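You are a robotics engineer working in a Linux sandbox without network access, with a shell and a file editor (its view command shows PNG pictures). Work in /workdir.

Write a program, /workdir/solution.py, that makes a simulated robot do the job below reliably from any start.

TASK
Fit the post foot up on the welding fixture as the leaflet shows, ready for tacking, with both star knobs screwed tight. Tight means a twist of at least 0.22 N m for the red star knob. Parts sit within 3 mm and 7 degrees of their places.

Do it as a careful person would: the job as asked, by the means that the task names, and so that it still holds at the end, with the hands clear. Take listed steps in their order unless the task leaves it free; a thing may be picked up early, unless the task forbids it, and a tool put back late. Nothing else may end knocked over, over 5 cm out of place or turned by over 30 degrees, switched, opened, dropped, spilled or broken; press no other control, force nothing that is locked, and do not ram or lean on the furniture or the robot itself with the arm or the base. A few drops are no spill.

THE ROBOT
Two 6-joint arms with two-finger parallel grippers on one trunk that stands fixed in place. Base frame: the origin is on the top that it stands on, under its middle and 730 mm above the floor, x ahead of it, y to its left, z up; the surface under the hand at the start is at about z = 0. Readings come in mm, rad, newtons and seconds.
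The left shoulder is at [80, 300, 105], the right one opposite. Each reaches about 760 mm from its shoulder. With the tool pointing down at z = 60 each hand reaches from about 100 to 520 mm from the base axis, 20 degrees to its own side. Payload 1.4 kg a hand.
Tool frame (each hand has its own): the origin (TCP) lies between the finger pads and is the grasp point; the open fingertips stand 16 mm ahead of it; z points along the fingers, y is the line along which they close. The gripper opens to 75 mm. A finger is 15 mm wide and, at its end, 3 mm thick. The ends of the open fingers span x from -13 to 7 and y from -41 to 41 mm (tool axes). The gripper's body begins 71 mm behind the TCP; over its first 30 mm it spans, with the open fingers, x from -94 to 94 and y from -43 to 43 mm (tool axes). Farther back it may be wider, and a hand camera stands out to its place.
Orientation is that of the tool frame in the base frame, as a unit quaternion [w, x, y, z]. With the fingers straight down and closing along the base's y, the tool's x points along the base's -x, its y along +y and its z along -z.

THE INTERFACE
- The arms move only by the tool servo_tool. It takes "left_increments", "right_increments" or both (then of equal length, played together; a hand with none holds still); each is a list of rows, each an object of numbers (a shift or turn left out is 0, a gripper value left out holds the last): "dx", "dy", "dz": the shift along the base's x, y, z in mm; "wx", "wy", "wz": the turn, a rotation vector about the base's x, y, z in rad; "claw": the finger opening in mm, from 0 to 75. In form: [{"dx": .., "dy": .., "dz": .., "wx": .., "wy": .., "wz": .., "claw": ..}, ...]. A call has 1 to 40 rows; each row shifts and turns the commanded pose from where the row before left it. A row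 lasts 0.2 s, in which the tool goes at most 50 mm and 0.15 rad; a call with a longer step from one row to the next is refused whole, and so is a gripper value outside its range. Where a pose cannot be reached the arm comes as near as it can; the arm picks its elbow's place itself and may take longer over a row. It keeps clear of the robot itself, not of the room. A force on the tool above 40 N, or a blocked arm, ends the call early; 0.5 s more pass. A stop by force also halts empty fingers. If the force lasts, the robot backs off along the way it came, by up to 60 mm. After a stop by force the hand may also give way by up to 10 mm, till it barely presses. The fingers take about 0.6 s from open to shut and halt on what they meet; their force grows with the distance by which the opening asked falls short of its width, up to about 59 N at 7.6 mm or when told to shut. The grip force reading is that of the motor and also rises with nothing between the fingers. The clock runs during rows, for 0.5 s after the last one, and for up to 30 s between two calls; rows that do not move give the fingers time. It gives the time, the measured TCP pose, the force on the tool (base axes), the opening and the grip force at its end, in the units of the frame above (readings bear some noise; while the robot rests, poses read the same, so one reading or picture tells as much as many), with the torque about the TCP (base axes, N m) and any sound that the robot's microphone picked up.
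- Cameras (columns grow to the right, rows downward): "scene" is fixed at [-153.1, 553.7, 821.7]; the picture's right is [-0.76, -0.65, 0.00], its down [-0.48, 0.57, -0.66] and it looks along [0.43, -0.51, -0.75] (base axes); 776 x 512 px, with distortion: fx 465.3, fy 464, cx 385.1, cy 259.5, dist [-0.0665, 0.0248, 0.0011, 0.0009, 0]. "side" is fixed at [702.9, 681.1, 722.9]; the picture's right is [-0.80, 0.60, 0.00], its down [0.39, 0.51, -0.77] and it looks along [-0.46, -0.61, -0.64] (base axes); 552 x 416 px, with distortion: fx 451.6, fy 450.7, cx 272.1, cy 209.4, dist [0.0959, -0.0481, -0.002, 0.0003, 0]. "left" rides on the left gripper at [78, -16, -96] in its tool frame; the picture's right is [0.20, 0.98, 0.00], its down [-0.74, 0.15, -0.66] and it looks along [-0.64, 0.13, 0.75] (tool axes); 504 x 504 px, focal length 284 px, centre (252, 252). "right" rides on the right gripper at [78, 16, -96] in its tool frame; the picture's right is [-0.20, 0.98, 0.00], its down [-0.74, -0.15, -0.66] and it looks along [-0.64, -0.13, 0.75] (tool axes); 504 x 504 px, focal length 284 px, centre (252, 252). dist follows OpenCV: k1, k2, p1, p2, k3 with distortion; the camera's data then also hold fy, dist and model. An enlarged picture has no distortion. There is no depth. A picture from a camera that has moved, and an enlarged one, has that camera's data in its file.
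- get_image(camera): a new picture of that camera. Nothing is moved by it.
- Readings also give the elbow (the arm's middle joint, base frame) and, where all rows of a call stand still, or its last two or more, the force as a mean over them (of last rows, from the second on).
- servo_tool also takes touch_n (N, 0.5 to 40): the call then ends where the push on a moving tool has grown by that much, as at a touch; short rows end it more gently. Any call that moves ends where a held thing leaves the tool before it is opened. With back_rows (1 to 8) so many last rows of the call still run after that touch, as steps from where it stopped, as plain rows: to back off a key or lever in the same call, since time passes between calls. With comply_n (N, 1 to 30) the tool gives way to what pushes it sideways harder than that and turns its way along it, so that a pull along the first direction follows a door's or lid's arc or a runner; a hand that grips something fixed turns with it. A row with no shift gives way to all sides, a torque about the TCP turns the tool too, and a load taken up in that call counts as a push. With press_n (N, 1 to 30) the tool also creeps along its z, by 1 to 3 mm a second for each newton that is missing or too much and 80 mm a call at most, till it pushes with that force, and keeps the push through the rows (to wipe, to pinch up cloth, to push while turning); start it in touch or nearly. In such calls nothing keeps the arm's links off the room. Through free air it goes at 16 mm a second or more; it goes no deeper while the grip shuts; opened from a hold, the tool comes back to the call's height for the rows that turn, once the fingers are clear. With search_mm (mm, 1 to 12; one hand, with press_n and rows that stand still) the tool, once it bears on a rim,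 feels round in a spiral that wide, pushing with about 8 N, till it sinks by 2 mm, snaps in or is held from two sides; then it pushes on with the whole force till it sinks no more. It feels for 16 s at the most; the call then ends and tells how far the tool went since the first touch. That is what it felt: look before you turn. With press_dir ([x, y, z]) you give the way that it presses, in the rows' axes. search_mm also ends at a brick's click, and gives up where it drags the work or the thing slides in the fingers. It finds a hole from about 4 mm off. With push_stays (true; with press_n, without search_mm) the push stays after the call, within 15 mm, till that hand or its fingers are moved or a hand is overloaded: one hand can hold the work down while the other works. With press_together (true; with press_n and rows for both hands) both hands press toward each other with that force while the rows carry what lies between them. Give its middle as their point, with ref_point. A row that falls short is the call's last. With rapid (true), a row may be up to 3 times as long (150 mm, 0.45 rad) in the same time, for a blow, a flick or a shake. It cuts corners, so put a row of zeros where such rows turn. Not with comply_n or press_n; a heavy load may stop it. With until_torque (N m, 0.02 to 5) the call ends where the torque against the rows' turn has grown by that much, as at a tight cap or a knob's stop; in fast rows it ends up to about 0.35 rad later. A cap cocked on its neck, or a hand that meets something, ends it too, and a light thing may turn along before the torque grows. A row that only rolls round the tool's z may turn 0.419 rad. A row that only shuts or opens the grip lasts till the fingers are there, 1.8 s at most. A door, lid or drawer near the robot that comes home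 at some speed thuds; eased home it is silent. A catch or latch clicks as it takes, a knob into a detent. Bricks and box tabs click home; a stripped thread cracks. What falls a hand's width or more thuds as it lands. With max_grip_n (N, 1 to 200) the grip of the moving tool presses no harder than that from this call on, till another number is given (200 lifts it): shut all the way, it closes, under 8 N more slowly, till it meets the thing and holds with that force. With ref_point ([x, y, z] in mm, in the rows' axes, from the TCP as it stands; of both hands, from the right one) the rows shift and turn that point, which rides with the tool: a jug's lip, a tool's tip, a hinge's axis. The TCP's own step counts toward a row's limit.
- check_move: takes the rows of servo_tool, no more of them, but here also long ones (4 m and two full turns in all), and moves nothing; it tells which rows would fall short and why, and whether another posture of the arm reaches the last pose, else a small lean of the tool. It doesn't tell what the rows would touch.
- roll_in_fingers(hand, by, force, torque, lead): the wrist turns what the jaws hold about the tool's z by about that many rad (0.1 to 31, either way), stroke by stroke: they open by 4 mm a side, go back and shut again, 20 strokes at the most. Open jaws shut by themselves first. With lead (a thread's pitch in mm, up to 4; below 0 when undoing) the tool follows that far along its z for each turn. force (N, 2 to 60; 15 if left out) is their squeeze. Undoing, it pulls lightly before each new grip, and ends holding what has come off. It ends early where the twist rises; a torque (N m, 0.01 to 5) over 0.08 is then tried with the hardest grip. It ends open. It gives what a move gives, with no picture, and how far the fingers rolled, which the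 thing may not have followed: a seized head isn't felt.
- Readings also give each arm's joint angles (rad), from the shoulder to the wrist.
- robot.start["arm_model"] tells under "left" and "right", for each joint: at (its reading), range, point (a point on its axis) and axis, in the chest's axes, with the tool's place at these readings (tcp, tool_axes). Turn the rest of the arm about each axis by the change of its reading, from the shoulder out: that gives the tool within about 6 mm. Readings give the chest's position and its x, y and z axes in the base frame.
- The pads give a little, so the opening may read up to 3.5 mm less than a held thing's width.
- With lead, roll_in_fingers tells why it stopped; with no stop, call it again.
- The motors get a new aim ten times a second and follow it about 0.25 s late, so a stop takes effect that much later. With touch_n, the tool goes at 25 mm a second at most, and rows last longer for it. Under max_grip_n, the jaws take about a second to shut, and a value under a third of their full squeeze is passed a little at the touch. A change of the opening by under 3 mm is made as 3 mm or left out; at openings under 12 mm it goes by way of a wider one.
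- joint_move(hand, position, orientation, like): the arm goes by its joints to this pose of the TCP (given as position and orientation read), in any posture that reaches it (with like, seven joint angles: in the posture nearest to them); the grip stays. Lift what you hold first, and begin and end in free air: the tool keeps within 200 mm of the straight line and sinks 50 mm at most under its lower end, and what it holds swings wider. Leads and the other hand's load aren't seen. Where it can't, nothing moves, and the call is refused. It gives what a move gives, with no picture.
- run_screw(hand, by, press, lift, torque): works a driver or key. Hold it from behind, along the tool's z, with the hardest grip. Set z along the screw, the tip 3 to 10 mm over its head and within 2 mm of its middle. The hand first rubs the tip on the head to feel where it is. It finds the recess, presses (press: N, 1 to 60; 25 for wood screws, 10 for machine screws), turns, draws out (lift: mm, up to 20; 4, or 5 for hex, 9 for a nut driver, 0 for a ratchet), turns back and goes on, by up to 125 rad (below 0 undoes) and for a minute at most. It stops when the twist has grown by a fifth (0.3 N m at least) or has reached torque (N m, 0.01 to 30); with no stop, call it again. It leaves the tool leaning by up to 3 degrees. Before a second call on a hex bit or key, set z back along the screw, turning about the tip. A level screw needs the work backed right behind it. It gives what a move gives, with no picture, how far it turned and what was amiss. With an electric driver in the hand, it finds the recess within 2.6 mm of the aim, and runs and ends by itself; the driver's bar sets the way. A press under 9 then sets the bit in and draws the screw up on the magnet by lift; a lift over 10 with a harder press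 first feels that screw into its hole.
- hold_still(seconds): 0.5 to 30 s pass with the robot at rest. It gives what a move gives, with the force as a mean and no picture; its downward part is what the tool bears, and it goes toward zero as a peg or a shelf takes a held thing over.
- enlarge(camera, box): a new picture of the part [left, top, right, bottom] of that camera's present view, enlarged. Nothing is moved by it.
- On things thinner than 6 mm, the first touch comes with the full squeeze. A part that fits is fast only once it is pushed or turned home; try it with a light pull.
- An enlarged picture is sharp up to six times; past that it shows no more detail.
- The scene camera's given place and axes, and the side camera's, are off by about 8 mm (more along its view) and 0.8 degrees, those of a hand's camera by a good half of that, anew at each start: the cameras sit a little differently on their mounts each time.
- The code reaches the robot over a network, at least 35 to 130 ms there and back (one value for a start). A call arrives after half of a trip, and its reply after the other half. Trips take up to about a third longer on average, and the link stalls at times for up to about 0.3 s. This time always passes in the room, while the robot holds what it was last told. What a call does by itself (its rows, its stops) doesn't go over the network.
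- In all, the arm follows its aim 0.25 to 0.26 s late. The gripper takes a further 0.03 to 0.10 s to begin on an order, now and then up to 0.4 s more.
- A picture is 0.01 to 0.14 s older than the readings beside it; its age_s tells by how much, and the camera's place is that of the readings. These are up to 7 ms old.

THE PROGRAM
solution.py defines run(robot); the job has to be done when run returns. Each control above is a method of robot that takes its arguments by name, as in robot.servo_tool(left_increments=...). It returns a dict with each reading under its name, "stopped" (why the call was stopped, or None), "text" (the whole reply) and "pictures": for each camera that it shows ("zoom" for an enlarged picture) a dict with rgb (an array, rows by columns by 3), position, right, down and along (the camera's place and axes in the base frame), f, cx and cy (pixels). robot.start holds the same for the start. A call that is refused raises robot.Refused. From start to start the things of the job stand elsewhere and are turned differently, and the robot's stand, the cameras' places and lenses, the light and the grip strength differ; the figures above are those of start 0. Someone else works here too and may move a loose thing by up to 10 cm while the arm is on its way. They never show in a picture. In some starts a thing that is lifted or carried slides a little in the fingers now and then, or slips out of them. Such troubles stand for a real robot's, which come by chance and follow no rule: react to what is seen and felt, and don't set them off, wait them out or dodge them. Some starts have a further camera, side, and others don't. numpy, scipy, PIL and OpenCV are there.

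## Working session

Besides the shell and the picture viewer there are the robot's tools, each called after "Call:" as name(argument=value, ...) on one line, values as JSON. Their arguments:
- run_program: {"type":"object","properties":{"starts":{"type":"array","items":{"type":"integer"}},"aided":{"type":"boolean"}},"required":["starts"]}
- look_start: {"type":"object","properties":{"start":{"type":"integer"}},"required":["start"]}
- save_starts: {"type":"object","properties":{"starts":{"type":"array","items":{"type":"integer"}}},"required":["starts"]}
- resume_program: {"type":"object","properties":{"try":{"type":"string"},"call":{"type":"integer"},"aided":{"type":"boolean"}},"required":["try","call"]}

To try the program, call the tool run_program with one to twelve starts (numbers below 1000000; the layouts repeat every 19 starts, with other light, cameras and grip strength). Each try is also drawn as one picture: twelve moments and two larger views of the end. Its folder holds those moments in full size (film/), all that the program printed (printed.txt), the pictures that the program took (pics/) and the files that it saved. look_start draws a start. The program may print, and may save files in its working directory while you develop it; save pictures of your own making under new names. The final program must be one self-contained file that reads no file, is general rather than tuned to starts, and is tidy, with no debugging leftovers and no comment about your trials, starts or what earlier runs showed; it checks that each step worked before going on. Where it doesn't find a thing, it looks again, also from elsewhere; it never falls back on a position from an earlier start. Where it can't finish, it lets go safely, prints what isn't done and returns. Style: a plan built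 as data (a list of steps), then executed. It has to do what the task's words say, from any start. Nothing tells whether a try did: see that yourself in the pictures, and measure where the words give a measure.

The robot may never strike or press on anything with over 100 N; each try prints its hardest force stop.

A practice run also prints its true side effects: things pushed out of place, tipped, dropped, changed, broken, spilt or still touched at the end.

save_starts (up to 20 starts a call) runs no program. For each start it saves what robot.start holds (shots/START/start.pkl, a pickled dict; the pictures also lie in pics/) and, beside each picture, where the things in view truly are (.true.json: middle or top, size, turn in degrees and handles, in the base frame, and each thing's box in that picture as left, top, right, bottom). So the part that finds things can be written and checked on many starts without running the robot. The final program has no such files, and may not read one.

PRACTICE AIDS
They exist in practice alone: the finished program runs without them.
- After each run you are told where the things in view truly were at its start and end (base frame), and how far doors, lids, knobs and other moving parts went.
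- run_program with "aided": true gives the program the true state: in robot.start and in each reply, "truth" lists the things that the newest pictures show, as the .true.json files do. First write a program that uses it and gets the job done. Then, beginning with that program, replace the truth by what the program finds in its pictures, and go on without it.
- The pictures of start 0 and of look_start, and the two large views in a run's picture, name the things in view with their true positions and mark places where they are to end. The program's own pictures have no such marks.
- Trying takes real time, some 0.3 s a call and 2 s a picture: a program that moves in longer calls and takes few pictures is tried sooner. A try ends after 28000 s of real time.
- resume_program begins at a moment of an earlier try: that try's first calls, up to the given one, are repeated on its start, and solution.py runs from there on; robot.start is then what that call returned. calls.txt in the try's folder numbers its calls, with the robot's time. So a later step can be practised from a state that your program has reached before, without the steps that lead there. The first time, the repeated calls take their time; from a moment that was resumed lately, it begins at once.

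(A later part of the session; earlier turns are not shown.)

```bash
cd /workdir && cat src/i_find.py src/j_plan.py
```

```text
# ---------------------------------------------------------------- finding the parts

RACKED = [(SOLE, shift(115, -255, -10)), (CROWN, shift(115, -395, -10))] + [
    (kind, shift(x, y, z)) for x in (-33, 23) for kind, y, z in ((CHEEK, -265, -6), (WEB, -343, -18), (GUSSET, -414, -6))]
LOOSE = [KNOB, KNOB, STRAP, STRAP, POST, POST, PIN, PIN, PIPE, BAR, BAR]


def best_views(views, point, count):
    """The views that show the point largest, from different sides."""
    around = point + np.r_[np.c_[circle(12, sides=6), np.full(6, 6)], [[0, 0, 12]]]
    worth = np.array([view.sees(around).mean() * view.scale(point) for view in views])
    sights, chosen = unit([view.eye - point for view in views]), []
    while len(chosen) < count and worth.max() > .3:
        best = int(np.argmax(worth))
        chosen.append(views[best])
        worth *= np.clip(np.linalg.norm(sights - sights[best], axis=1) * 1.5, .4, 1)
        worth[best] = 0
    return chosen


def evidence(view, colour, world):
    """For each pixel, whether it shows an unknown thing of that colour (None is grey), and whether it can tell."""
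    if "hands" not in view.cache:
        view.cache["hands"] = view.hidden(view.hands)
    tells = ~view.cache["hands"] & ~view.hidden(world.blockers(world.cell[:2], 2.))
    if colour:
        return view.coloured(colour) & tells, tells
    gx, gy = view.slopes()
    known = sum(view.coloured(c).astype(np.uint8) for c in (GREEN, YELLOW, BLUE, RED))
    outline = Outline(view, LANDMARKS, world.fixture, 9999)
    if len(outline.points):
        known[tuple(outline.project(world.fixture)[0].round().astype(int).T[::-1])] = 1
    energy = dot(gx, gx) + dot(gy, gy)
    edges = (energy > np.maximum(3, 1.5 * cv2.GaussianBlur(energy, (0, 0), 2))) & tells & (cv2.dilate(known, np.ones((9, 9))) == 0)
    disc = cv2.getStructuringElement(cv2.MORPH_ELLIPSE, (21, 21))
    return (cv2.morphologyEx(edges.astype(np.uint8), cv2.MORPH_CLOSE, disc) > 0) & tells, tells


def table_grid(world, step):
    """Points over the table, 9 mm above what stands there, and which of them a hand can get to."""
    x, y = np.meshgrid(np.arange(-40, 680, step), np.arange(-760, 800, step), indexing="ij")
    points = np.dstack([x, y, np.zeros(x.shape)])
    points[..., 2] = Relief([thing for thing in world.standing() if not thing.kind]).ground(points) + 9
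    local = apply(inv(world.fixture), points)
    reach = np.min([np.linalg.norm(points - shoulder(hand), axis=2) for hand in SIDE], 0)
    return points, (np.abs(local[..., 1]) < 605) & (local[..., 0] > -365) & (points[..., 2] < 40) & (reach < 620) & (reach > 55)


def suspects(views, colour, world):
    """Patches of the table where most views show an unknown thing of that colour, the largest first."""
    points, usable = table_grid(world, 3.)
    votes, voters = np.zeros((2, usable.sum()))
    for view in views:
        shown, tells = view.odd = evidence(view, colour, world)
        uv = view.pixels(points[usable])
        weight = np.minimum(view.f / np.linalg.norm(points[usable] - view.eye, axis=1), 1.5) ** 2
        votes += weight * sample(shown.astype(np.float32), uv)
        voters += weight * sample(tells.astype(np.float32), uv)
    marked = np.zeros(usable.shape, np.uint8)
    marked[usable] = votes > .55 * voters + .12
    count, labels = cv2.connectedComponents(cv2.morphologyEx(marked, cv2.MORPH_CLOSE, np.ones((3, 3))))
    patches = [points[labels == label] for label in range(1, count)]
    return sorted((patch for patch in patches if len(patch) >= 6), key=len, reverse=True)


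def backing(views, kind, T):
    """How much of a part at this pose lies on what the views show as unknown."""
    points, votes, voters = apply(T, kind.core), 0, 0
    for view in views:
        uv = view.pixels(points[view.sees(points)])
        votes, voters = (total + sample(mask.astype(np.float32), uv).sum() for total, mask in zip((votes, voters), view.odd))
    return votes / (voters + .1 * len(points))


def sunk(kind, T, things):
    """How deep a part at this pose would be in the table or in one of the things."""
    points = apply(T, kind.skin)
    return max([-points[:, 2].min()] + [-thing.shape.distance(apply(inv(thing.T), points)).min() for thing in things
                                       if norm(thing.middle - points[0]) < thing.shape.radius + 2 * kind.shape.radius])


def identify(views, kind, patch, world):
    """The pose in which a part of this kind, resting on the patch, best fits the views."""
    centre = patch.mean(0) * [1, 1, 0]
    views = best_views(views, patch.mean(0), 4)
    levels = {0, *(level for level in np.percentile(patch[:, 2] - 9, [80]).round() if level > 8)}
    spots = np.unique((patch[:, None, :2] + circle(4, sides=4) - centre[:2]).reshape(-1, 2) // 3.5, axis=0) * 3.5 + 1.75
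    nudges = np.c_[spots[::len(spots) // 250 + 1], np.zeros((len(spots[::len(spots) // 250 + 1]), 4))]
    fits = []
    for level, rest in itertools.product(levels, kind.rests) if views else ():
        repeats = len(kind.symmetries) if abs(rest[2, 2]) > .99 else 1
        guesses = []
        for yaw in range(0, 360 // repeats, 15 if kind.shape.radius < 50 else 8):
            T = shift(z=level) @ turn(EZ, yaw) @ rest
            T[:3, 3] += centre - apply(T, kind.shape.middle) * [1, 1, 0]
            score = sum(Outline(view, [(kind.shape, SAME)], T, 70).scores(T, nudges, 2.2 * view.scale(centre)) for view in views[:3])
            guesses.append((score.max(), nudge(T, nudges[np.argmax(score)])))
        for _, T in sorted(guesses, key=lambda guess: -guess[0])[:3]:
            fit = settle_on(views, kind, T, spread(2.5, [5, 5, 6]))
            fit.merit = (fit.share + .08 * math.log(fit.length / len(views) / 150 + .01) - .006 * fit.surprise
                         + .5 * min(backing(views, kind, fit.T) - .8, 0) - .06 * max(sunk(kind, fit.T, world.things) - 2, 0))
            middle = apply(fit.T, kind.shape.middle)
            fit.merit -= world.relief().ground(middle) > middle[2] + 3
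            fits.append(fit)
    return max(fits, key=lambda fit: fit.merit, default=Fit(SAME))


def settle_on(views, kind, T, doubt, tries=3):
    """Fit a part near the pose T; its doubt is about its middle, and a round part keeps its turn."""
    middle = pose(kind.shape.middle)
    if kind.round:
        keep = np.eye(6) - .98 * np.outer(*[np.r_[0, 0, 0, T[:3, 2]]] * 2)
        doubt = keep @ doubt @ keep.T
    fit = locate(views, [(kind.shape, inv(middle))], T @ middle, doubt, tries)
    fit.surprise, fit.T = surprise(fit.T, T @ middle, doubt), fit.T @ inv(middle)
    return fit


def levelled(kind, T, relief):
    """The pose near T in which the part rests on a level top; None if it leans."""
    turns = yaws(360) if kind.round else kind.symmetries
    ups = (turns[:, None, :3, :3] @ kind.ups[:, :, None]).reshape(-1, 3) @ T[:3, :3].T
    up, middle = ups[np.argmax(ups[:, 2])], apply(T, kind.shape.middle)
    level = pose(middle, align(up, EZ)) @ pose(-middle) @ T
    height = apply(level, kind.shape.corners)[:, 2].min() - relief.ground(middle)
    return shift(z=-height) @ level if up[2] > math.cos(9 * DEG) and abs(height) < 5 else None


def fit_free(views, kind, fit, relief):
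    """The fit of a free part, put level if the views allow that."""
    level = levelled(kind, fit.T, relief)
    flat = fit if level is None else settle_on(views, kind, level, spread([2.5, 2.5, .04], [.05, .05, 4]))
    return flat if flat.share > fit.share - .12 else fit


def find_leaflet(views, world):
    foot = apply(world.fixture, [(240, y, 20 - DECK) for y in range(-330, 331, 30)])
    views = sorted(world.unveil(views), key=lambda view: -view.sees(foot).sum())[:7]
    fits = [locate(views, [(LEAFLET, SAME)], world.fixture @ shift(240, y, -DECK), spread([25, 18, .5], [.2, .6, 4.5]))
            for y in range(-160, 161, 40)]
    return max(fits, key=lambda fit: fit.share * fit.length ** .3)


def find_racked(views, world):
    """Look for the plates in their holders; the kinds of those that are not there."""
    things, missing = [world.add(kind.shape, world.fixture @ place, kind) for kind, place in RACKED], []
    for thing in things:
        doubt = spread([6, 6, 1], [.5, .5, 4]) if thing.kind in (SOLE, CROWN) else spread(1, 1.2)
        fit = settle_on(best_views(world.unveil(views, thing), thing.middle, 4), thing.kind, thing.T, doubt)
        thing.T, thing.merit = fit.T, fit.share
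        if fit.share < .4:
            world.things.remove(thing)
            missing.append(thing.kind)
    return missing


def find_loose(views, world, wanted):
    """Look all over the views for parts of the wanted kinds; the kinds of those not found."""
    wanted = list(wanted)

    def accept(kind, fit):
        near = best_views(world.unveil(views), apply(fit.T, kind.shape.middle), 3)
        world.add(kind.shape, fit_free(near, kind, settle_on(near, kind, fit.T, spread(1, 2)), world.relief()).T, kind).merit = fit.merit
        wanted.remove(kind)

    for colour in dict.fromkeys(kind.colour for kind in sorted(wanted, key=lambda kind: not kind.colour)):
        patches, doubtful = suspects(views, colour, world)[:16], []
        while patches and any(kind.colour == colour for kind in wanted):
            patch = patches.pop(0)
            fits = [(kind, identify(world.unveil(views), kind, patch, world)) for kind in dict.fromkeys(wanted) if kind.colour == colour]
            kind, fit = max(fits, key=lambda pair: pair[1].merit)
            if VERBOSE: print(kind.name, len(patch), patch.mean(0).round(), round(fit.share, 2), round(fit.merit, 2), fit.T[:3,2].round(1), fit.T[:3,3].round(), [round(float(f.merit), 2) for k, f in fits if f])
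            if fit.merit > (.3 if colour else .6):
                accept(kind, fit)
            else:
                doubtful += fits
            rest = patch[kind.shape.distance(apply(inv(fit.T), patch)) > 12]
            if fit.merit > .4 and 20 < len(rest) < len(patch):
                patches = sorted(patches + [rest], key=len, reverse=True)
        for kind, fit in sorted(doubtful, key=lambda pair: -pair[1].merit):
            if kind in wanted and fit.merit > .3 and sunk(kind, fit.T, [thing for thing in world.things if thing.kind]) < 4:
                accept(kind, fit)
    return wanted
VERBOSE = 0


# ---------------------------------------------------------------- choosing grasps and moves

PAD = np.array([(x, 0, z) for z in range(-11, 14, 2) for x in range(5, -12, -2) if x > -6.5 - (14 - z) * .85], float)
GAP, LIFT, BACK_OFF = 5., 22., 85.
PARKING_COST, PASSING_COST = 4., 9.
Move = collections.namedtuple("Move", "cost action arm tool grasp width more", defaults=[None] * 4)
SKEWS = np.array([shift(z=9) @ turn(EX, angle) @ shift(z=-9) for angle in (-24, -12, 12, 24)])


def hand_distance(hand, opening, points):
    """How far points in the tool's frame are from the hand."""
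    camera = np.linalg.norm(points - apply(MOUNTS[hand], (0, 0, -12)), axis=-1) - 24
    return np.min([fingers_shape(round(opening)).distance(points), body_shape(round(opening)).distance(points), camera], 0)


@functools.lru_cache(None)
def grasps(kind):
    """The ways to hold a part: tool poses in its frame, the widths gripped, and costs that rise as the pads bear less."""
    table = []
    for axis, width, points in kind.grips:
        sides = (1,) if len(kind.symmetries) > 1 and not axis[2] else (1, -1)
        for point, side, angle, depth in itertools.product(points, sides, range(0, 360, 10), (13, 10, 6, 1)):
            z = rot(axis * angle * DEG) @ (EX if axis[2] else -EZ)
            G = pose(point - depth * z, np.array([cross(axis * side, z), axis * side, z]).T)
            bearing = PAD[np.all([kind.shape.distance(apply(G, PAD + EY * s * (width / 2 - 1.2))) < 0 for s in (1, -1)], 0)]
            if len(bearing) >= 9 and hand_distance("left", width + 2 * GAP, apply(inv(G), kind.skin[::3])).min() > 3:
                leverage = norm(apply(G, bearing.mean(0)) - kind.shape.middle)
                table.append((G, width, 14 / len(bearing) + 2 / bearing.std(0).max() + leverage / 60))
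    return tuple(np.array(column) for column in zip(*table))


def strain(*postures):
    """The cost of postures by their nearness to the joints' stops."""
    margin = np.min([slack(q) for q in postures], 0)
    return np.where(margin > .045, .08 / (np.abs(margin) + .02), np.inf)


class Holds:
    """Ways for one arm to hold a part, each with the cost of its moves so far and the first one's tool pose and grasp."""

    def __init__(self, arm, kind, G, width, cost, first=None):
        keep = np.isfinite(cost)
        self.arm, self.kind, self.G, self.width, self.cost = arm, kind, G[keep], width[keep], cost[keep]
        self.first, self.least = None if first is None else first[keep], cost.min(initial=np.inf)

    def dearer(self, extra, first=None):
        return Holds(self.arm, self.kind, self.G, self.width, self.cost + extra, self.first if first is None else first)

    def through(self, T, rise, relief, watched=False, skew=SAME):
        """Those of them with which the part can be at the pose T, and that much above it."""
        arm, held = self.arm, self.kind.symmetries[:, None] @ self.G
        tools = T @ held @ skew
        q = arm.solve(tools)
        tilt = np.arccos(np.clip(-tools[..., 2, 2], -1, 1))
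        costs = np.where(tilt < 1.75, strain(q, arm.solve(shift(z=rise) @ tools)) + tilt ** 2, np.inf)
        costs += (5 if watched else 1.5) * np.maximum(.55 + tools[..., 2, :3] @ arm.mount[:3, 2], 0)
        for width in np.unique(self.width):
            chosen = np.isfinite(costs) & (self.width == width)
            if chosen.any():
                costs[chosen] += np.array([np.inf, 1.2, .3, 0])[arm.room(q[chosen], width + 2 * GAP, relief)]
        best, each = costs.argmin(0), np.arange(len(self.G))
        return self.dearer(costs[best, each], np.stack([tools, held], 2)[best, each] if self.first is None else None)

    def move(self, action):
        if not len(self.G):
            return Move(np.inf, action, self.arm)
        best = self.cost.argmin()
        return Move(self.least, action, self.arm, *self.first[best], self.width[best])


def parkings(kind, world, relief):
    """Free places between the arms to put a part down, with the depth to which it goes in."""
    F = world.fixture
    slots = [(F @ step.place, step.depth) for step in PLAN if step.kind is kind and kind in (GUSSET, CHEEK, WEB)]
    places = [(T, depth) for T, depth in slots if relief.ground(T[:3, 3]) < T[2, 3] + 2]
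    if kind in (BAR, POST, PIN):
        spots = [shift(x, y) @ turn(EZ, yaw) for y in range(-150, 151, 30) for x, yaw in
                 (((-60, 90), (60, 90), (-30, 0)) if kind is BAR else ((-60, 0), (60, 0)))]
        spots = [(F @ T, 12., DECK) for T in spots if np.abs(apply(T, kind.shape.corners)[:, 1]).max() < 165]
    else:
        rests = kind.rests[:2 if kind is GUSSET else 1]
        spots = [(shift(x, y) @ turn(EZ, yaw) @ rest, 0., 0.) for x in range(130, 470, 35) for y in range(-120, 121, 40)
                 for rest in rests for yaw in range(0, 360 // (len(kind.symmetries) if rest[2, 2] > .9 else 1), 45)]
    for T, depth, level in sorted(spots, key=lambda spot: max(norm(spot[0][:3, 3] - shoulder(hand)) for hand in SIDE)):
        outline = (apply(T, kind.skin)[:, None] + np.c_[circle(6, sides=4), np.zeros(4)]).reshape(-1, 3)
        if relief.height(outline).max() < level + 6 and len(places) < (8 if kind.round else 32):
            places.append((T, depth))
    return places


MEETINGS = np.array([pose((x, 0, z), from_quaternion(q)) for x, z in ((250, 230), (330, 230), (290, 290))
                     for q in unit(np.random.default_rng(2).normal(size=(1200, 4)))])


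def hands_apart(giver, A, giver_width, taker, B, taker_width):
    """How far two hands at the poses A and B stay from each other as they come and go."""
    least = np.inf
    for out_a, out_b in ((0, 0), (0, 18), (18, 0), (0, 45), (45, 0)):
        relative = inv(A @ shift(z=-out_a)) @ B @ shift(z=-out_b)
        for one, width, two, width_two, T in ((giver, giver_width, taker, taker_width, relative),
                                              (taker, taker_width, giver, giver_width, inv(relative))):
            points = apply(T, hand_points(two.hand, round(width_two + GAP))[0][::2])
            least = min(least, hand_distance(one.hand, width + GAP, points).min() - GAP / 2)
            if least < 2:
                return least
    return least


def passing(givers, takers, relief, action):
    """The best way to pass the part in the air from one of the givers' holds to one of the takers'."""
    giver, taker, kind = givers.arm, takers.arm, givers.kind
    best, dice = Move(np.inf, action, giver), np.random.default_rng(3)
    if not len(givers.G) or not len(takers.G):
        return best
    a, b, s = (dice.integers(len(table), size=6000) for table in (givers.G, takers.G, kind.symmetries))
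    a, b, s = np.unique([a, b, s], axis=1)
    A, B = givers.G[a], kind.symmetries[s] @ takers.G[b]
    costs = givers.cost[a] + takers.cost[b] + PASSING_COST
    pads = np.linalg.norm(apply(A, [(0, 0, 8)]) - apply(B, [(0, 0, 8)]), axis=2)[:, 0]
    awkward = 2 * np.maximum(dot(A[:, :3, 2], B[:, :3, 2]) + .3, 0) + np.maximum(24 - pads, 0) / 4
    tried, places = 0, MEETINGS @ pose(-kind.shape.middle)
    for i in np.argsort(costs + awkward + dice.uniform(0, 1, len(a)))[:1200]:
        widths = givers.width[a[i]], takers.width[b[i]]
        apart = hands_apart(giver, A[i], widths[0], taker, B[i], widths[1])
        if apart < 2:
            continue
        hands = (giver, places @ A[i], widths[0]), (taker, places @ B[i], widths[1])
        postures = [(arm.solve(tools), arm.solve(tools @ shift(z=-BACK_OFF))) for arm, tools, _ in hands]
        total = costs[i] + 6 / min(apart, 12) + sum(strain(*pair) for pair in postures)
        total += sum(1.5 * np.maximum(tools[:, :3, 2] @ [0, SIDE[arm.hand], .7] + .6, 0) for arm, tools, _ in hands)
        for m in np.argsort(total)[:3]:
            if total[m] < best.cost and all(arm.room(np.array([q[m] for q in own]), width + 2 * GAP, relief,
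                                                     others=arm.other.rods(others[0][m])[:4]).min() == 3
                                            for (arm, _, width), own, others in zip(hands, postures, postures[::-1])):
                first = (hands[0][1][m], A[i]) if givers.first is None else givers.first[a[i]]
                best = Move(total[m], action, giver, *first, widths[0], (B[i], widths[1]))
        tried += 1
        if tried > 60:
            break
    return best


def next_move(arms, world, thing, goal, depth, straight):
    """The first move on the cheapest way to get a part to its goal: at once, by putting it down for a new
    grasp, or by passing it from hand to hand. A straight grasp at the goal is one along the part's axis."""
    kind, holder, relief = thing.kind, thing.holder, world.relief(thing)
    every = [Holds(arm, kind, *grasps(kind)) for arm in arms]

    def finishing(holds):
        slanted = holds.G[:, 2, 2] > -.995
        return holds.dearer(np.where(slanted & straight, np.inf, 0)).through(goal, depth + 8, relief, True)

    def cheapest(moves):
        return min(moves, key=lambda move: move.cost)

    def action(name):
        return name if holder else "pick"

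    if holder:
        starts = [Holds(holder, kind, holder.meant[None], np.array([holder.width]), np.zeros(1))]
    else:
        starts = [holds.through(thing.T, max(LIFT, thing.depth + 6), relief) for holds in every]
        if not any(len(holds.G) for holds in starts):
            starts = [holds.through(thing.T, LIFT, relief, skew=skew).dearer(6 * abs(skew[1, 2])) for holds in every for skew in SKEWS]
    best = cheapest(finishing(holds).move(action("seat")) for holds in starts)
    if best.cost < min(holds.least for holds in starts) + PARKING_COST + 2:
        return best
    ends, stops = [finishing(holds) for holds in every], []
    for T, sunk_in in parkings(kind, world, relief):
        arrive = cheapest(holds.through(T, sunk_in + 8, relief, True).move(action("park")) for holds in starts)
        leave = min(holds.through(T, LIFT, relief).least for holds in ends)
        stops.append((arrive._replace(more=sunk_in), leave, T, sunk_in))
        best = cheapest([best, stops[-1][0]._replace(cost=arrive.cost + leave + PARKING_COST)])
    if best.cost < min(holds.least for holds in starts) + min(holds.least for holds in ends) + PASSING_COST:
        return best
    best = cheapest([best] + [passing(givers, takers, relief, action("hand_over"))
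                              for givers in starts for takers in ends if takers.arm is not givers.arm])
    if np.isfinite(best.cost):
        return best
    for _, leave, T, sunk_in in sorted(stops, key=lambda stop: stop[1])[:2]:
        for givers in starts:
            takers = every[arms.index(givers.arm.other)].through(T, sunk_in + 8, relief, True).dearer(leave + PARKING_COST)
            best = cheapest([best, passing(givers, takers, relief, action("hand_over"))])
    for arrive, _, T, _ in sorted(stops, key=lambda stop: stop[0].cost)[:4]:
        for holds, takers in zip(every, ends[::-1]):
            onward = passing(holds.through(T, LIFT, relief), takers, relief, "pick")
            best = cheapest([best, arrive._replace(cost=arrive.cost + PARKING_COST + onward.cost)])
    return best
```

```bash
cd /workdir && cat src/l_work.py; for f in devlog.py dev.py x5.py x3.py build.py f1.py fs.py; do echo "## $f"; cat $f; done
```

```text
# ---------------------------------------------------------------- handling the parts

class Fitter:
    """Carries out the steps: takes parts up, brings them to their places and checks each move."""

    def __init__(self, arms, world, survey):
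        self.arms, self.world, self.survey = arms, world, survey

    def fitted(self):
        return [thing for thing in self.world.things if thing.step]

    def goal(self, step):
        """The step's place, moved as far as the parts that guide it are off theirs."""
        F = self.world.fixture
        goal = F @ step.place
        guides = [thing for thing in self.fitted() if thing.kind in step.guides]
        if not guides:
            return goal
        marks = apply(goal, box(-15, 15, -15, 15) @ np.eye(2, 3)) + EZ * step.depth
        moved = np.mean([apply(thing.T @ inv(nearest_like(thing.kind, F @ thing.step.place, thing.T)), marks) for thing in guides], 0)
        was, now = ((points - points.mean(0)) @ [1, 1j, 0] for points in (marks, moved))
        return nudge(goal, np.r_[(moved - marks).mean(0)[:2], 0, 0, 0, np.angle(now @ was.conj())])

    # -------- looking

    def bearings(self, view, *without):
        """Put the camera where the fixture and what stands on it show it to be; the motion that undoes this."""
        world, F = self.world, self.world.fixture
        fitted = [thing for thing in self.fitted() if thing not in without]
        group = LANDMARKS + [(thing.shape, inv(F) @ thing.T) for thing in fitted]
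        A = lever(F[:3, 3] - view.eye)
        fit = locate(world.unveil([view], *world.cell[:2], *fitted), group, F, A @ spread(1.2, .3) @ A.T)
        drift = fit.T @ inv(F) if fit.share > .4 else SAME
        view.T = inv(drift) @ view.T
        note("bear", round(fit.share, 2), round(fit.length))
        return drift

    def feel(self, arm):
        """Check by the opening that the fingers still hold their load."""
        if not -5.5 < arm.opening - arm.width < 3 or arm.opening < 1.2:
            raise Trouble(f"the {arm.load.name} is not in the {arm.hand} hand")

    def see_load(self, arm, views, drift=SAME):
        """Measure how the load lies in the fingers; one view alone can only trim what is known."""
        thing, tool = arm.load, inv(drift) @ arm.tool()
        T, axes, spin = tool @ inv(arm.grasp), tool[:3, :3], 15 if thing.kind is KNOB else .8
        self.world.unveil(views, thing)
        if len(views) == 1:
            fit = settle_on(views, thing.kind, T, spread([.15, .3, .15], [.15, .15, .3], axes))
        else:
            fit = settle_on(views, thing.kind, T, spread([1.2, .5, 1.2], [.7, 1, spin], axes))
            wide = settle_on(views, thing.kind, T, spread([4, .7, 4], [1.5, 9, spin + 1], axes), 5)
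            fit = wide if wide.share > fit.share + .05 else fit
        note("load", round(fit.share, 2), round(fit.length), fmt(gap(inv(arm.grasp), inv(tool) @ fit.T)))
        keep(views, [(thing.shape, fit.T)])
        if fit.share < .3:
            raise Trouble(f"the {thing.name} does not show in the {arm.hand} hand")
        arm.grasp = inv(fit.T) @ tool
        thing.T = arm.tool() @ inv(arm.grasp)

    def both_views(self, arm, point, span, *without):
        """Pictures of a place on the fixture from this hand and from the resting one, and this hand's drift."""
        views = [arm.look(point, span), arm.other.look(point, span + 30)]
        drift, _ = [self.bearings(view, *without) for view in views]
        return views, drift

    # -------- moves

    def take(self, arm, thing, T, grasp, width):
        """Shut the fingers on a part at the pose T; they square it up and bring it to their middle."""
        off = gap(inv(grasp), inv(arm.tool()) @ T) @ lever(-inv(grasp)[:3, 3]).T
        arm.set_claw(0)
        note("grip", round(arm.opening - width, 1), fmt(off))
        if not -5.5 < arm.opening - width < 3 or arm.opening < 1.2:
            raise Trouble(f"the {arm.hand} hand missed the {thing.name}")
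        arm.load, arm.meant, arm.width, thing.holder = thing, grasp, width, arm
        arm.grasp = grasp @ inv(nudge(SAME, off * [1, 0, 1, 0, 1, 0]))

    def let_go(self, arm):
        thing, arm.load = arm.load, None
        if thing.holder is arm:
            thing.holder = None
        arm.set_claw(max(arm.width + 2 * GAP, 14))

    def pick(self, thing, move, step):
        arm, world, kind = move.arm, self.world, thing.kind
        relative, top = inv(thing.T) @ move.tool, apply(thing.T, thing.shape.corners)[:, 2].max()
        hover = max(top + 14 - apply(move.tool, (0, 0, 14))[2], 24)
        arm.other.stand_by()
        arm.travel(arm.raised(arm.solve(move.tool), hover), claw=max(move.width + 2 * GAP, 14), landing=True)
        view = arm.look(thing.middle, 2 * thing.shape.radius + 60)
        world.unveil([view], thing)
        fit = settle_on([view], kind, thing.T, spread([2.5, 2.5, 1], [1.5, 1.5, 4]))
        if not thing.depth:
            fit = fit_free([view], kind, fit, world.relief(thing))
        note("seen", round(fit.share, 2), round(fit.length), fmt(gap(thing.T, fit.T)))
        keep([view], [(thing.shape, fit.T)])
        if fit.share < .35:
            raise Trouble(f"the {thing.name} is not where it was")
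        thing.T = fit.T
        tool = thing.T @ relative
        way = unit(EZ - tool[:3, 1] * tool[2, 1])
        near = arm.solve(pose(way * 15) @ tool)
        if norm(gap(tool, move.tool)[:2]) > 3:
            arm.glide(arm.raised(near, hover - 15), landing=True)
        arm.follow(arm.line(arm.aim, near, 8.) + arm.line(near, arm.solve(tool), 6.), landing=True)
        if norm(arm.miss[:3]) > 2.2:
            arm.glide(arm.solve(tool), landing=True, free=False)
        self.take(arm, thing, thing.T, move.grasp, move.width)
        arm.glide(arm.solve(shift(z=max(LIFT, thing.depth + 6)) @ tool), 6., landing=kind.mass > .3)
        thing.depth = 0.
        self.feel(arm)

    def lower(self, arm, goal, depth, aim):
        """Aim the load at the goal by both hands' cameras and slide it down until it has entered; the hand's drift."""
        thing, shape = arm.load, arm.load.shape
        heights = apply(goal, shape.corners)[:, 2]
        feet, spot = shape.corners[heights < heights.min() + .2], apply(goal, shape.middle) + EZ * depth

        def posture(height, drift=SAME):
            return arm.solve(drift @ shift(z=height) @ goal @ arm.grasp)

        def misses():
            return apply(inv(drift) @ thing.T, feet) - apply(shift(z=depth) @ goal, feet)

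        arm.other.stand_by()
        arm.travel(posture(depth + 8), landing=True)
        for attempt in range(5):
            self.feel(arm)
            views, drift = self.both_views(arm, spot, 2 * shape.radius + 80)
            self.see_load(arm, views, drift)
            for look in range(3):
                note("off", misses().mean(0).round(2), np.abs(misses()[:, :2]).max().round(2))
                if np.linalg.norm(misses()[:, :2], axis=1).max() < aim * (1 + look / 2):
                    break
                arm.glide(posture(depth + 4, drift), 5., landing=True)
                if aim < .5:
                    view = arm.look(spot, 2 * shape.radius + 80)
                    drift = self.bearings(view)
                    self.see_load(arm, [view], drift)
            arm.glide(posture(max(depth - 5, -2), drift), 4., landing=True, free=False)
            note("in", misses().mean(0).round(1), arm.force)
            if misses()[:, 2].mean() < (-2.2 if depth else 1.5):
                return drift
            arm.glide(posture(depth + 5, drift), 5., landing=True)
        raise Trouble(f"the {thing.name} would not go in")

    def put(self, thing, move, goal, depth, aim, twist=0.):
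        arm = move.arm
        goal = nearest_like(thing.kind, goal, move.tool @ inv(arm.meant))
        drift = self.lower(arm, goal, depth, aim)
        if depth and not twist:
            arm.glide(arm.solve(drift @ shift(z=-3) @ goal @ arm.grasp), 6., landing=True, free=False)
        note("down", round((inv(drift) @ thing.T)[2, 3] - goal[2, 3], 1), arm.force)
        if twist:
            self.screw(arm, twist)
        self.let_go(arm)
        thing.T, thing.depth = goal, depth
        arm.glide(arm.raised(arm.aim, 35), 7.)
        views, _ = self.both_views(arm, thing.middle, 2 * thing.shape.radius + 80, thing)
        fit = settle_on(self.world.unveil(views, thing), thing.kind, goal, spread([1, 1, 2], [2, 2, 15 if thing.kind is KNOB else 1.5]))
        off = gap(goal, fit.T)
        note("sits", round(fit.share, 2), fmt(off))
        keep(views, [(thing.shape, fit.T)])
        if fit.share < .35 or norm(off[:3]) > 2.5 or norm(off[3:5]) > 5 * DEG:
            raise Trouble(f"the {thing.name} does not sit in its place")
        thing.T = settle_on(views, thing.kind, nudge(goal, off * [1, 1, 0, 0, 0, 1]), spread([.5, .5, .03], [.05, .05, 1])).T

    def screw(self, arm, twist):
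        for _ in range(4):
            reply = arm.call("roll_in_fingers", hand=arm.hand, by=12., force=20., torque=twist, lead=1.25)
            note("screw", reply["text"])
            break
        arm.command = arm.reading

    def seat(self, thing, move, step):
        self.put(thing, move, self.goal(step), step.depth, step.aim, step.twist)
        thing.step = step

    def park(self, thing, move, step):
        self.put(thing, move, move.tool @ inv(move.arm.meant), move.more, step.aim if move.more else 3.)

    def hand_over(self, thing, move, step):
        giver, taker, (grasp, width) = move.arm, move.arm.other, move.more
        place, back = move.tool @ inv(giver.meant), shift(z=-BACK_OFF)
        taker.stand_by()
        giver.travel(giver.solve(move.tool @ back))
        taker.travel(taker.solve(place @ grasp @ back), claw=max(width + 2 * GAP, 14))
        giver.settle(giver.solve(move.tool))
        self.feel(giver)
        self.see_load(giver, [giver.look(thing.middle, 2 * thing.shape.radius + 50)])
        for distance in (42, 22):
            taker.glide(taker.solve(thing.T @ grasp @ shift(z=-distance)), landing=True)
            T = thing.T if distance == 42 else seen
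            view = taker.look(thing.middle, 2 * thing.shape.radius + 50)
            fit = settle_on(self.world.unveil([view], thing), thing.kind, T, spread(1.5, 1.))
            note("other", round(fit.share, 2), fmt(gap(thing.T, fit.T)))
            seen = fit.T if fit.share > .4 else T
        taker.glide(taker.solve(seen @ grasp), 5., landing=True)
        note("at", fmt(gap(seen @ grasp, taker.tool())))
        self.take(taker, thing, seen, grasp, width)
        self.let_go(giver)
        giver.glide(giver.solve(giver.tool(giver.aim) @ back), 7.)
        taker.glide(taker.solve(place @ grasp @ back))
        giver.stand_by()
        self.feel(taker)

    def carry_out(self, step):
        side = step.place[1, 3] + step.place[0, 3]
        thing = max((thing for thing in self.world.things if thing.kind is step.kind and not thing.step),
                    key=lambda thing: (thing.middle[1] + .1 * thing.middle[0]) * side)
        while not thing.step:
            move = next_move(self.arms, self.world, thing, self.goal(step), step.depth, bool(step.twist))
            if not np.isfinite(move.cost):
                raise Trouble(f"there is no way to move the {thing.name}")
            note("\n" + move.action, thing.name, move.arm.hand, round(move.cost, 1))
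            getattr(self, move.action)(thing, move, step)


def nearest_like(kind, T, near):
    """Of the poses in which the part looks just as at T, the one turned most like the pose near."""
    turns = T @ (yaws(360) if kind.round else kind.symmetries)
    return turns[np.argmax((turns[:, :3, :3] * near[:3, :3]).sum((1, 2)))]
## devlog.py

import pickle
NOTES=open('notes.txt','w'); KEPT=[]
def note(*a): print(*a,end='; ',file=NOTES,flush=True)
def fmt(d): return '['+' '.join(f'{x:.1f}' for x in np.r_[d[:3],np.degrees(d[3:])])+']'
def keep(views,items):
    for v in views:
        im=(255*(v.rgb/255.)**.7).astype(np.uint8)
        for shape,T in items:
            o=Outline(v,[(shape,SAME)],T,5000)
            if len(o.points):
                uv,n,l=o.project(T); off,w=v.peaks(uv,n,2); hit=(w*np.exp(-.5*(off/1.2)**2)).max(1)
                for p,h in zip(uv,hit): cv2.circle(im,tuple(int(x) for x in np.round(p*16)),12,(0,255,0) if h>.4 else (255,0,255),-1,cv2.LINE_AA,4)
        cv2.imwrite(f'fit{len(KEPT):03d}.jpg',im[:,:,::-1]); note(f'#{len(KEPT)}')
        KEPT.append(dict(jpg=cv2.imencode('.png',v.rgb)[1],f=v.f,c=v.centre,T=v.T,hand=v.arm.hand,q=v.q,oq=v.other_q,op=v.opening,oop=v.other_opening,
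             things=[(t.name,t.T,t.holder and t.holder.hand) for t in v.arm.world.things],item=[(next((t.name for t in v.arm.world.things if t.shape is s),None),T) for s,T in items],errors=(v.arm.errors,v.arm.other.errors)))
class Logger:
    def __init__(s,robot):
        s._r=robot; s.start=robot.start; s.Refused=robot.Refused; s.log=[('start',{},{k:v for k,v in robot.start.items() if k!='pictures'})]
    def __getattr__(s,n):
        f=getattr(s._r,n)
        def g(**k):
            r=f(**k); s.log.append((n,k,{a:b for a,b in r.items() if a!='pictures'}))
            if r.get('stopped'): note('STOP',r['stopped'])
            return r
        return g
    def save(s):
        pickle.dump(s.log,open('log.pkl','wb')); pickle.dump(KEPT,open('kept.pkl','wb'))
np.set_printoptions(linewidth=200,suppress=True)
## dev.py

KINDS={k.name:k for k in (BAR,POST,PIN,SOLE,STRAP,KNOB,GUSSET,CHEEK,WEB,CROWN,PIPE)}
def restore(robot,s):
    run=f'/workdir/runs/014_start{s}'; D=pickle.load(open(run+'/survey.pkl','rb'))
    world=World(); arms=[Arm(robot,h,world) for h in SIDE]; arms[0].other,arms[1].other=arms[1],arms[0]
    for a,e in zip(arms,D['errors']): a.set_errors(e)
    world.set_fixture(D['F'])
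    for n,T in pickle.load(open(run+'/found.pkl','rb')):
        world.add(LEAFLET,T,name=n) if n=='leaflet' else world.add(KINDS[n].shape,T,KINDS[n])
    return world,arms
## x5.py

def run(robot):
    robot=Logger(robot); world,arms=restore(robot,START); F=Fitter(arms,world,None); world.unseen=60
    for a in arms: a.note(robot.start); a.watch(apply(world.fixture,(0,0,40)))
    for t in world.things:
        if t.kind in (CHEEK,WEB,GUSSET): t.depth=12.
    try:
        for step in PLAN[:UPTO]: note('\n@',len(robot.log)); F.carry_out(step)
    except Trouble as t: print('TROUBLE',t)
    finally: robot.save()
START=0; UPTO=10
## x3.py

import time
def table_points(step=25.):
    x,y=np.meshgrid(np.arange(30,641,step),np.arange(-640,761,step),indexing='ij'); P=np.c_[x.ravel(),y.ravel(),0*x.ravel()+15]
    r=np.min([np.linalg.norm(P-shoulder(h),axis=1) for h in SIDE],0)
    return P[(r<590)&(r>70)&(np.linalg.norm(P,axis=1)>70)]
def run(robot):
    robot=Logger(robot); world=World(); arms=[Arm(robot,h,world) for h in SIDE]; arms[0].other,arms[1].other=arms[1],arms[0]
    S=Survey(arms,world); t0=time.time()
    try:
        S.find_fixture(); print('fixture',fmt(gap(SAME,world.fixture)),len(S.views),time.time()-t0)
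        guess=world.add(leaflet_shape(540),world.fixture@shift(190,-20,-DECK),name='leaflet')
        for arm in arms:
            S.calibrate(arm); print(arm.hand,len(S.views),arm.errors[:3].round(1),np.degrees(arm.errors[3:11]).round(1),arm.errors[11:14].round(1),time.time()-t0)
        S.update(); P=table_points(); P=P[(np.abs(apply(inv(world.fixture),P))[:,:2]>[70,160]).any(1)]
        L=apply(inv(world.fixture),P); P=P[(np.abs(L[:,1])<570)&(L[:,0]<330)]
        P=P[(apply(inv(guess.T),P)[:,0]<90)|(np.abs(apply(inv(guess.T),P)[:,1])>190)]
        for v in S.cover(P,2,S.views): S.calibration.add(v)
        S.update(); print('fixture',fmt(gap(SAME,world.fixture)),len(S.views),len(S.calibration.sightings),time.time()-t0,time.process_time())
        for arm in arms:
            arm.other.stand_by(); arm.travel(arm.solve(pose(shoulder(arm.hand))@turn(EZ,-30*SIDE[arm.hand])@shift(170,0,140)@DOWN))
            for claw in (75,30,8):
                arm.follow([arm.aim]*5,claw); S.views.append(arm.look(apply(arm.tool(),(0,0,-5)),110))
    finally:
        pickle.dump(dict(F=world.cell and world.fixture,errors=[a.errors for a in arms],cov=S.calibration and S.calibration.covariance,
          sightings=S.calibration and [(a.hand,q,c,i) for a,q,c,i in S.calibration.sightings],truth=[t for n,k,r in robot.log for t in r.get('truth',[])],
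          views=[dict(pic=dict(rgb=v.rgb,f=v.f,cx=v.centre[0]+.5,cy=v.centre[1]+.5,position=v.told[:3,3],right=v.told[:3,0],down=v.told[:3,1],along=v.told[:3,2]),hand=v.arm.hand,q=v.q,oq=v.other_q,opening=v.opening) for v in S.views]),open('survey.pkl','wb'))
## build.py
import glob,sys
def build(extra=(),out='solution.py',upto='z'):
    fs=[f for f in sorted(glob.glob('src/*.py')) if f[4]<=upto]
    open(out,'w').write(''.join(open(f).read() for f in fs+list(extra)))
if __name__=='__main__':
    build(sys.argv[2:],upto=sys.argv[1]); build(out='core.py')
## f1.py
from sv import *
import core,time
core.VERBOSE=int(sys.argv[2]) if len(sys.argv)>2 else 0
for s in eval(sys.argv[1]):
    run=f'runs/014_start{s}'; D,V,w,arms=load(run); V=V[:-6]; w.set_fixture(D['F']); t=time.time()
    f=find_leaflet(V,w); w.add(LEAFLET,f.T,name='leaflet'); print(s,'leaflet',round(f.share,2),fmt(gap(SAME,inv(w.fixture)@f.T)),end=' ')
    m=find_racked(V,w); print([round(t.merit,2) for t in w.things if t.kind],round(time.time()-t,1))
    m=find_loose(V,w,m+LOOSE); out=[]
    T=truths(run,D['F'])
    for th in w.things:
        if th.kind in LOOSE:
            c=[t for t in T if th.name in t['name']]; t0=min(c,key=lambda t:norm(t['c']-th.middle)) if c else None
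            top=apply(th.T,th.shape.corners)[:,2].max(); tilt=np.degrees(np.arccos(np.clip(th.T[2,2],-1,1)))
            e=norm((t0['c']-th.middle)[:2]) if t0 else -1
            bad=not t0 or e>2.5 or abs(top-t0['foot_top_z'][1])>2.5 or abs(tilt-t0['tilt'])>6
            out.append(f"{th.name.split()[-1]} {th.merit:.2f}"+(f" [e{e:.1f} top{top:.0f} tilt{tilt:.0f}"+(f" vs {t0['foot_top_z'][1]:.0f} {t0['tilt']}]" if t0 else "]") if bad else ''))
    print('   ',', '.join(out),'MISSING' if m else '',[k.name for k in m],round(time.time()-t,1))
    pickle.dump([(t.name,t.T) for t in w.things if t.kind or t.name=='leaflet'],open(run+'/found.pkl','wb'))
## fs.py
from sh import *
run=sys.argv[1] if sys.argv[1]!='-' else last(); ids=eval(sys.argv[2]); sz=int(sys.argv[3]) if len(sys.argv)>3 else 336
sheet([cv2.resize(cv2.imread(f'{run}/fit{i:03d}.jpg')[:,:,::-1],(sz,sz),interpolation=cv2.INTER_AREA) for i in ids],min(len(ids),1344//sz),labels=list(ids))
```

View /workdir/start0/pics/000_scene.png

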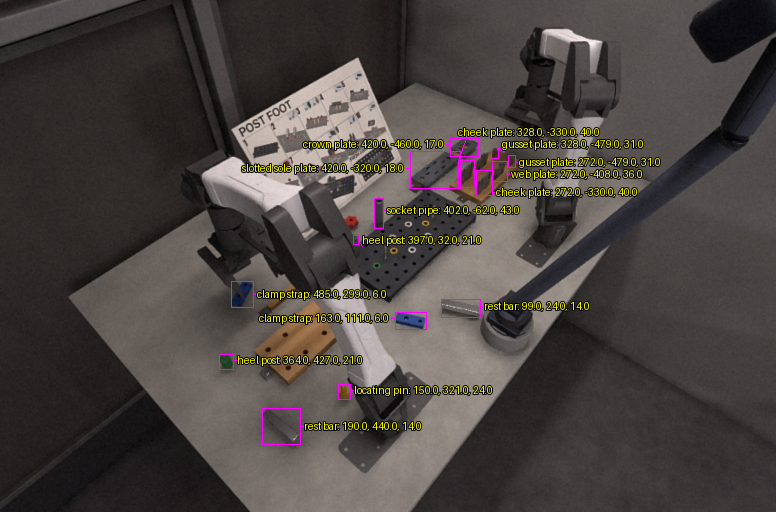

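```bash
cd /workdir && cat ed.py sv.py sh.py | head -70; tail -3 runs/014_start0/calls.txt; ls runs/019*; head -c 1500 runs/019_start0/notes.txt; tail -5 runs/019_start0/calls.txt | cut -c1-200
```

```text
def sub(f,a,b):
    s=open(f).read(); assert s.count(a)>=1,(f,a); open(f,'w').write(s.replace(a,b,1))
from dbg import *
def load(run,s=None):
    D=pickle.load(open(run+'/survey.pkl','rb')); s=int(run.split('start')[-1])%19
    class R: start=pickle.load(open(f'shots/{s}/start.pkl','rb'))
    world=World(); arms=[Arm(R,h,world) for h in SIDE]; arms[0].other,arms[1].other=arms[1],arms[0]
    for a,e in zip(arms,D['errors']): a.set_errors(e)
    V=[]
    for d in D['views']:
        v=View(d['pic']); a=arms[d['hand']=='right']; a.q=d['q']; a.other.q=d['oq']; a.opening=d['opening']; v.arm=a; v.q=d['q']; v.opening=d['opening']; v.T=a.tool()@a.mount; v.hands=v.blockers=a.blockers()+a.other.blockers(6); V.append(v)
    D['truth']={(t['name'],tuple(np.round(t['middle']))):t for t in D['truth'] if 'middle' in t}
    return D,V,world,arms
def mosaic(V,F,z,x0,x1,y0,y1,res):
    x,y=np.meshgrid(np.arange(x1,x0,-res),np.arange(y1,y0,-res),indexing='ij'); P=apply(F,np.dstack([x,y,0*x+z-DECK]).reshape(-1,3))
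    best=np.zeros(len(P)); out=np.zeros((len(P),3),np.uint8)
    for v in V:
        uv=v.pixels(P); d=P-v.eye; w=v.covers(P)*(uv[:,1]<215)*(-d[:,2]/np.linalg.norm(d,axis=1))**4
        m=w>best; best[m]=w[m]; out[m]=sample(v.rgb,uv[m])
    return out.reshape(x.shape+(3,))
CY={0:-330,1:-330,8:-330,2:-430,5:-430,6:-430,9:-430,11:-430,3:-80,10:-80,14:-80,16:-80,17:-80,4:-180,18:-180,7:-230,12:-230,13:-230,15:-230}
def nominal(s): s%=19; return shift({3:250,16:200}.get(s,300)+5,CY[s]+265,DECK)
def truths(run,F):
    s=int(run.split('start')[-1]); out={}
    for t in pickle.load(open(run+'/survey.pkl','rb'))['truth']:
        out[(t['name'],tuple(np.round(t['centre'])))]=dict(t,c=apply(F@inv(nominal(s)),t['centre']))
    return list(out.values())
def runs(n): return sorted(glob.glob(f'runs/{n:03d}_*'),key=lambda r:int(r.split('start')[1]))
import pickle,cv2,numpy as np,glob,sys
def last(): return sorted(glob.glob('runs/*'))[-1]
def pics(run):
    L=pickle.load(open(run+'/log.pkl','rb'))
    return [(i,k,list(r['pictures'].values())[0]) for i,(n,k,r) in enumerate(L) if n in('get_image','enlarge')],L
def sheet(ims,cols,name='v/a.png',gamma=1.,scale=1.,labels=None):
    H=max(i.shape[0] for i in ims);W=max(i.shape[1] for i in ims); rows=-(-len(ims)//cols)
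    M=np.zeros((rows*H,cols*W,3),np.uint8)
    for k,i in enumerate(ims):
        i=(255*(i/255.)**gamma).astype(np.uint8) if gamma!=1 else i.copy()
        if labels: cv2.putText(i,str(labels[k]),(4,16),0,.5,(255,255,0),1,cv2.LINE_AA)
        M[k//cols*H:k//cols*H+i.shape[0],k%cols*W:k%cols*W+i.shape[1]]=i
    if scale!=1: M=cv2.resize(M,None,fx=scale,fy=scale,interpolation=cv2.INTER_AREA if scale<1 else cv2.INTER_CUBIC)
    cv2.imwrite(name,M[:,:,::-1])
94 337.7 s enlarge
95 339.5 s servo_tool
96 339.6 s enlarge
calls.txt
film
film.png
fit000.jpg
kept.pkl
log.pkl
notes.txt
pics
printed.txt
solution.py

@ 1; 
pick rest bar left 1.5; seen 0.68 463 [1.3 -0.5 0.0 -0.0 0.0 0.8]; #0; grip -0.3 [-0.3 0.8 0.0 -0.2 -0.3 -0.0]; 
seat rest bar left 0.2; STOP stopped in row 13 (left hand): the held thing left the tool; the commanded pose is now the measured one; 99 349.7 s enlarge
100 354.9 s servo_tool
101 356.5 s servo_tool
102 357.9 s servo_tool
103 361.2 s servo_tool
```

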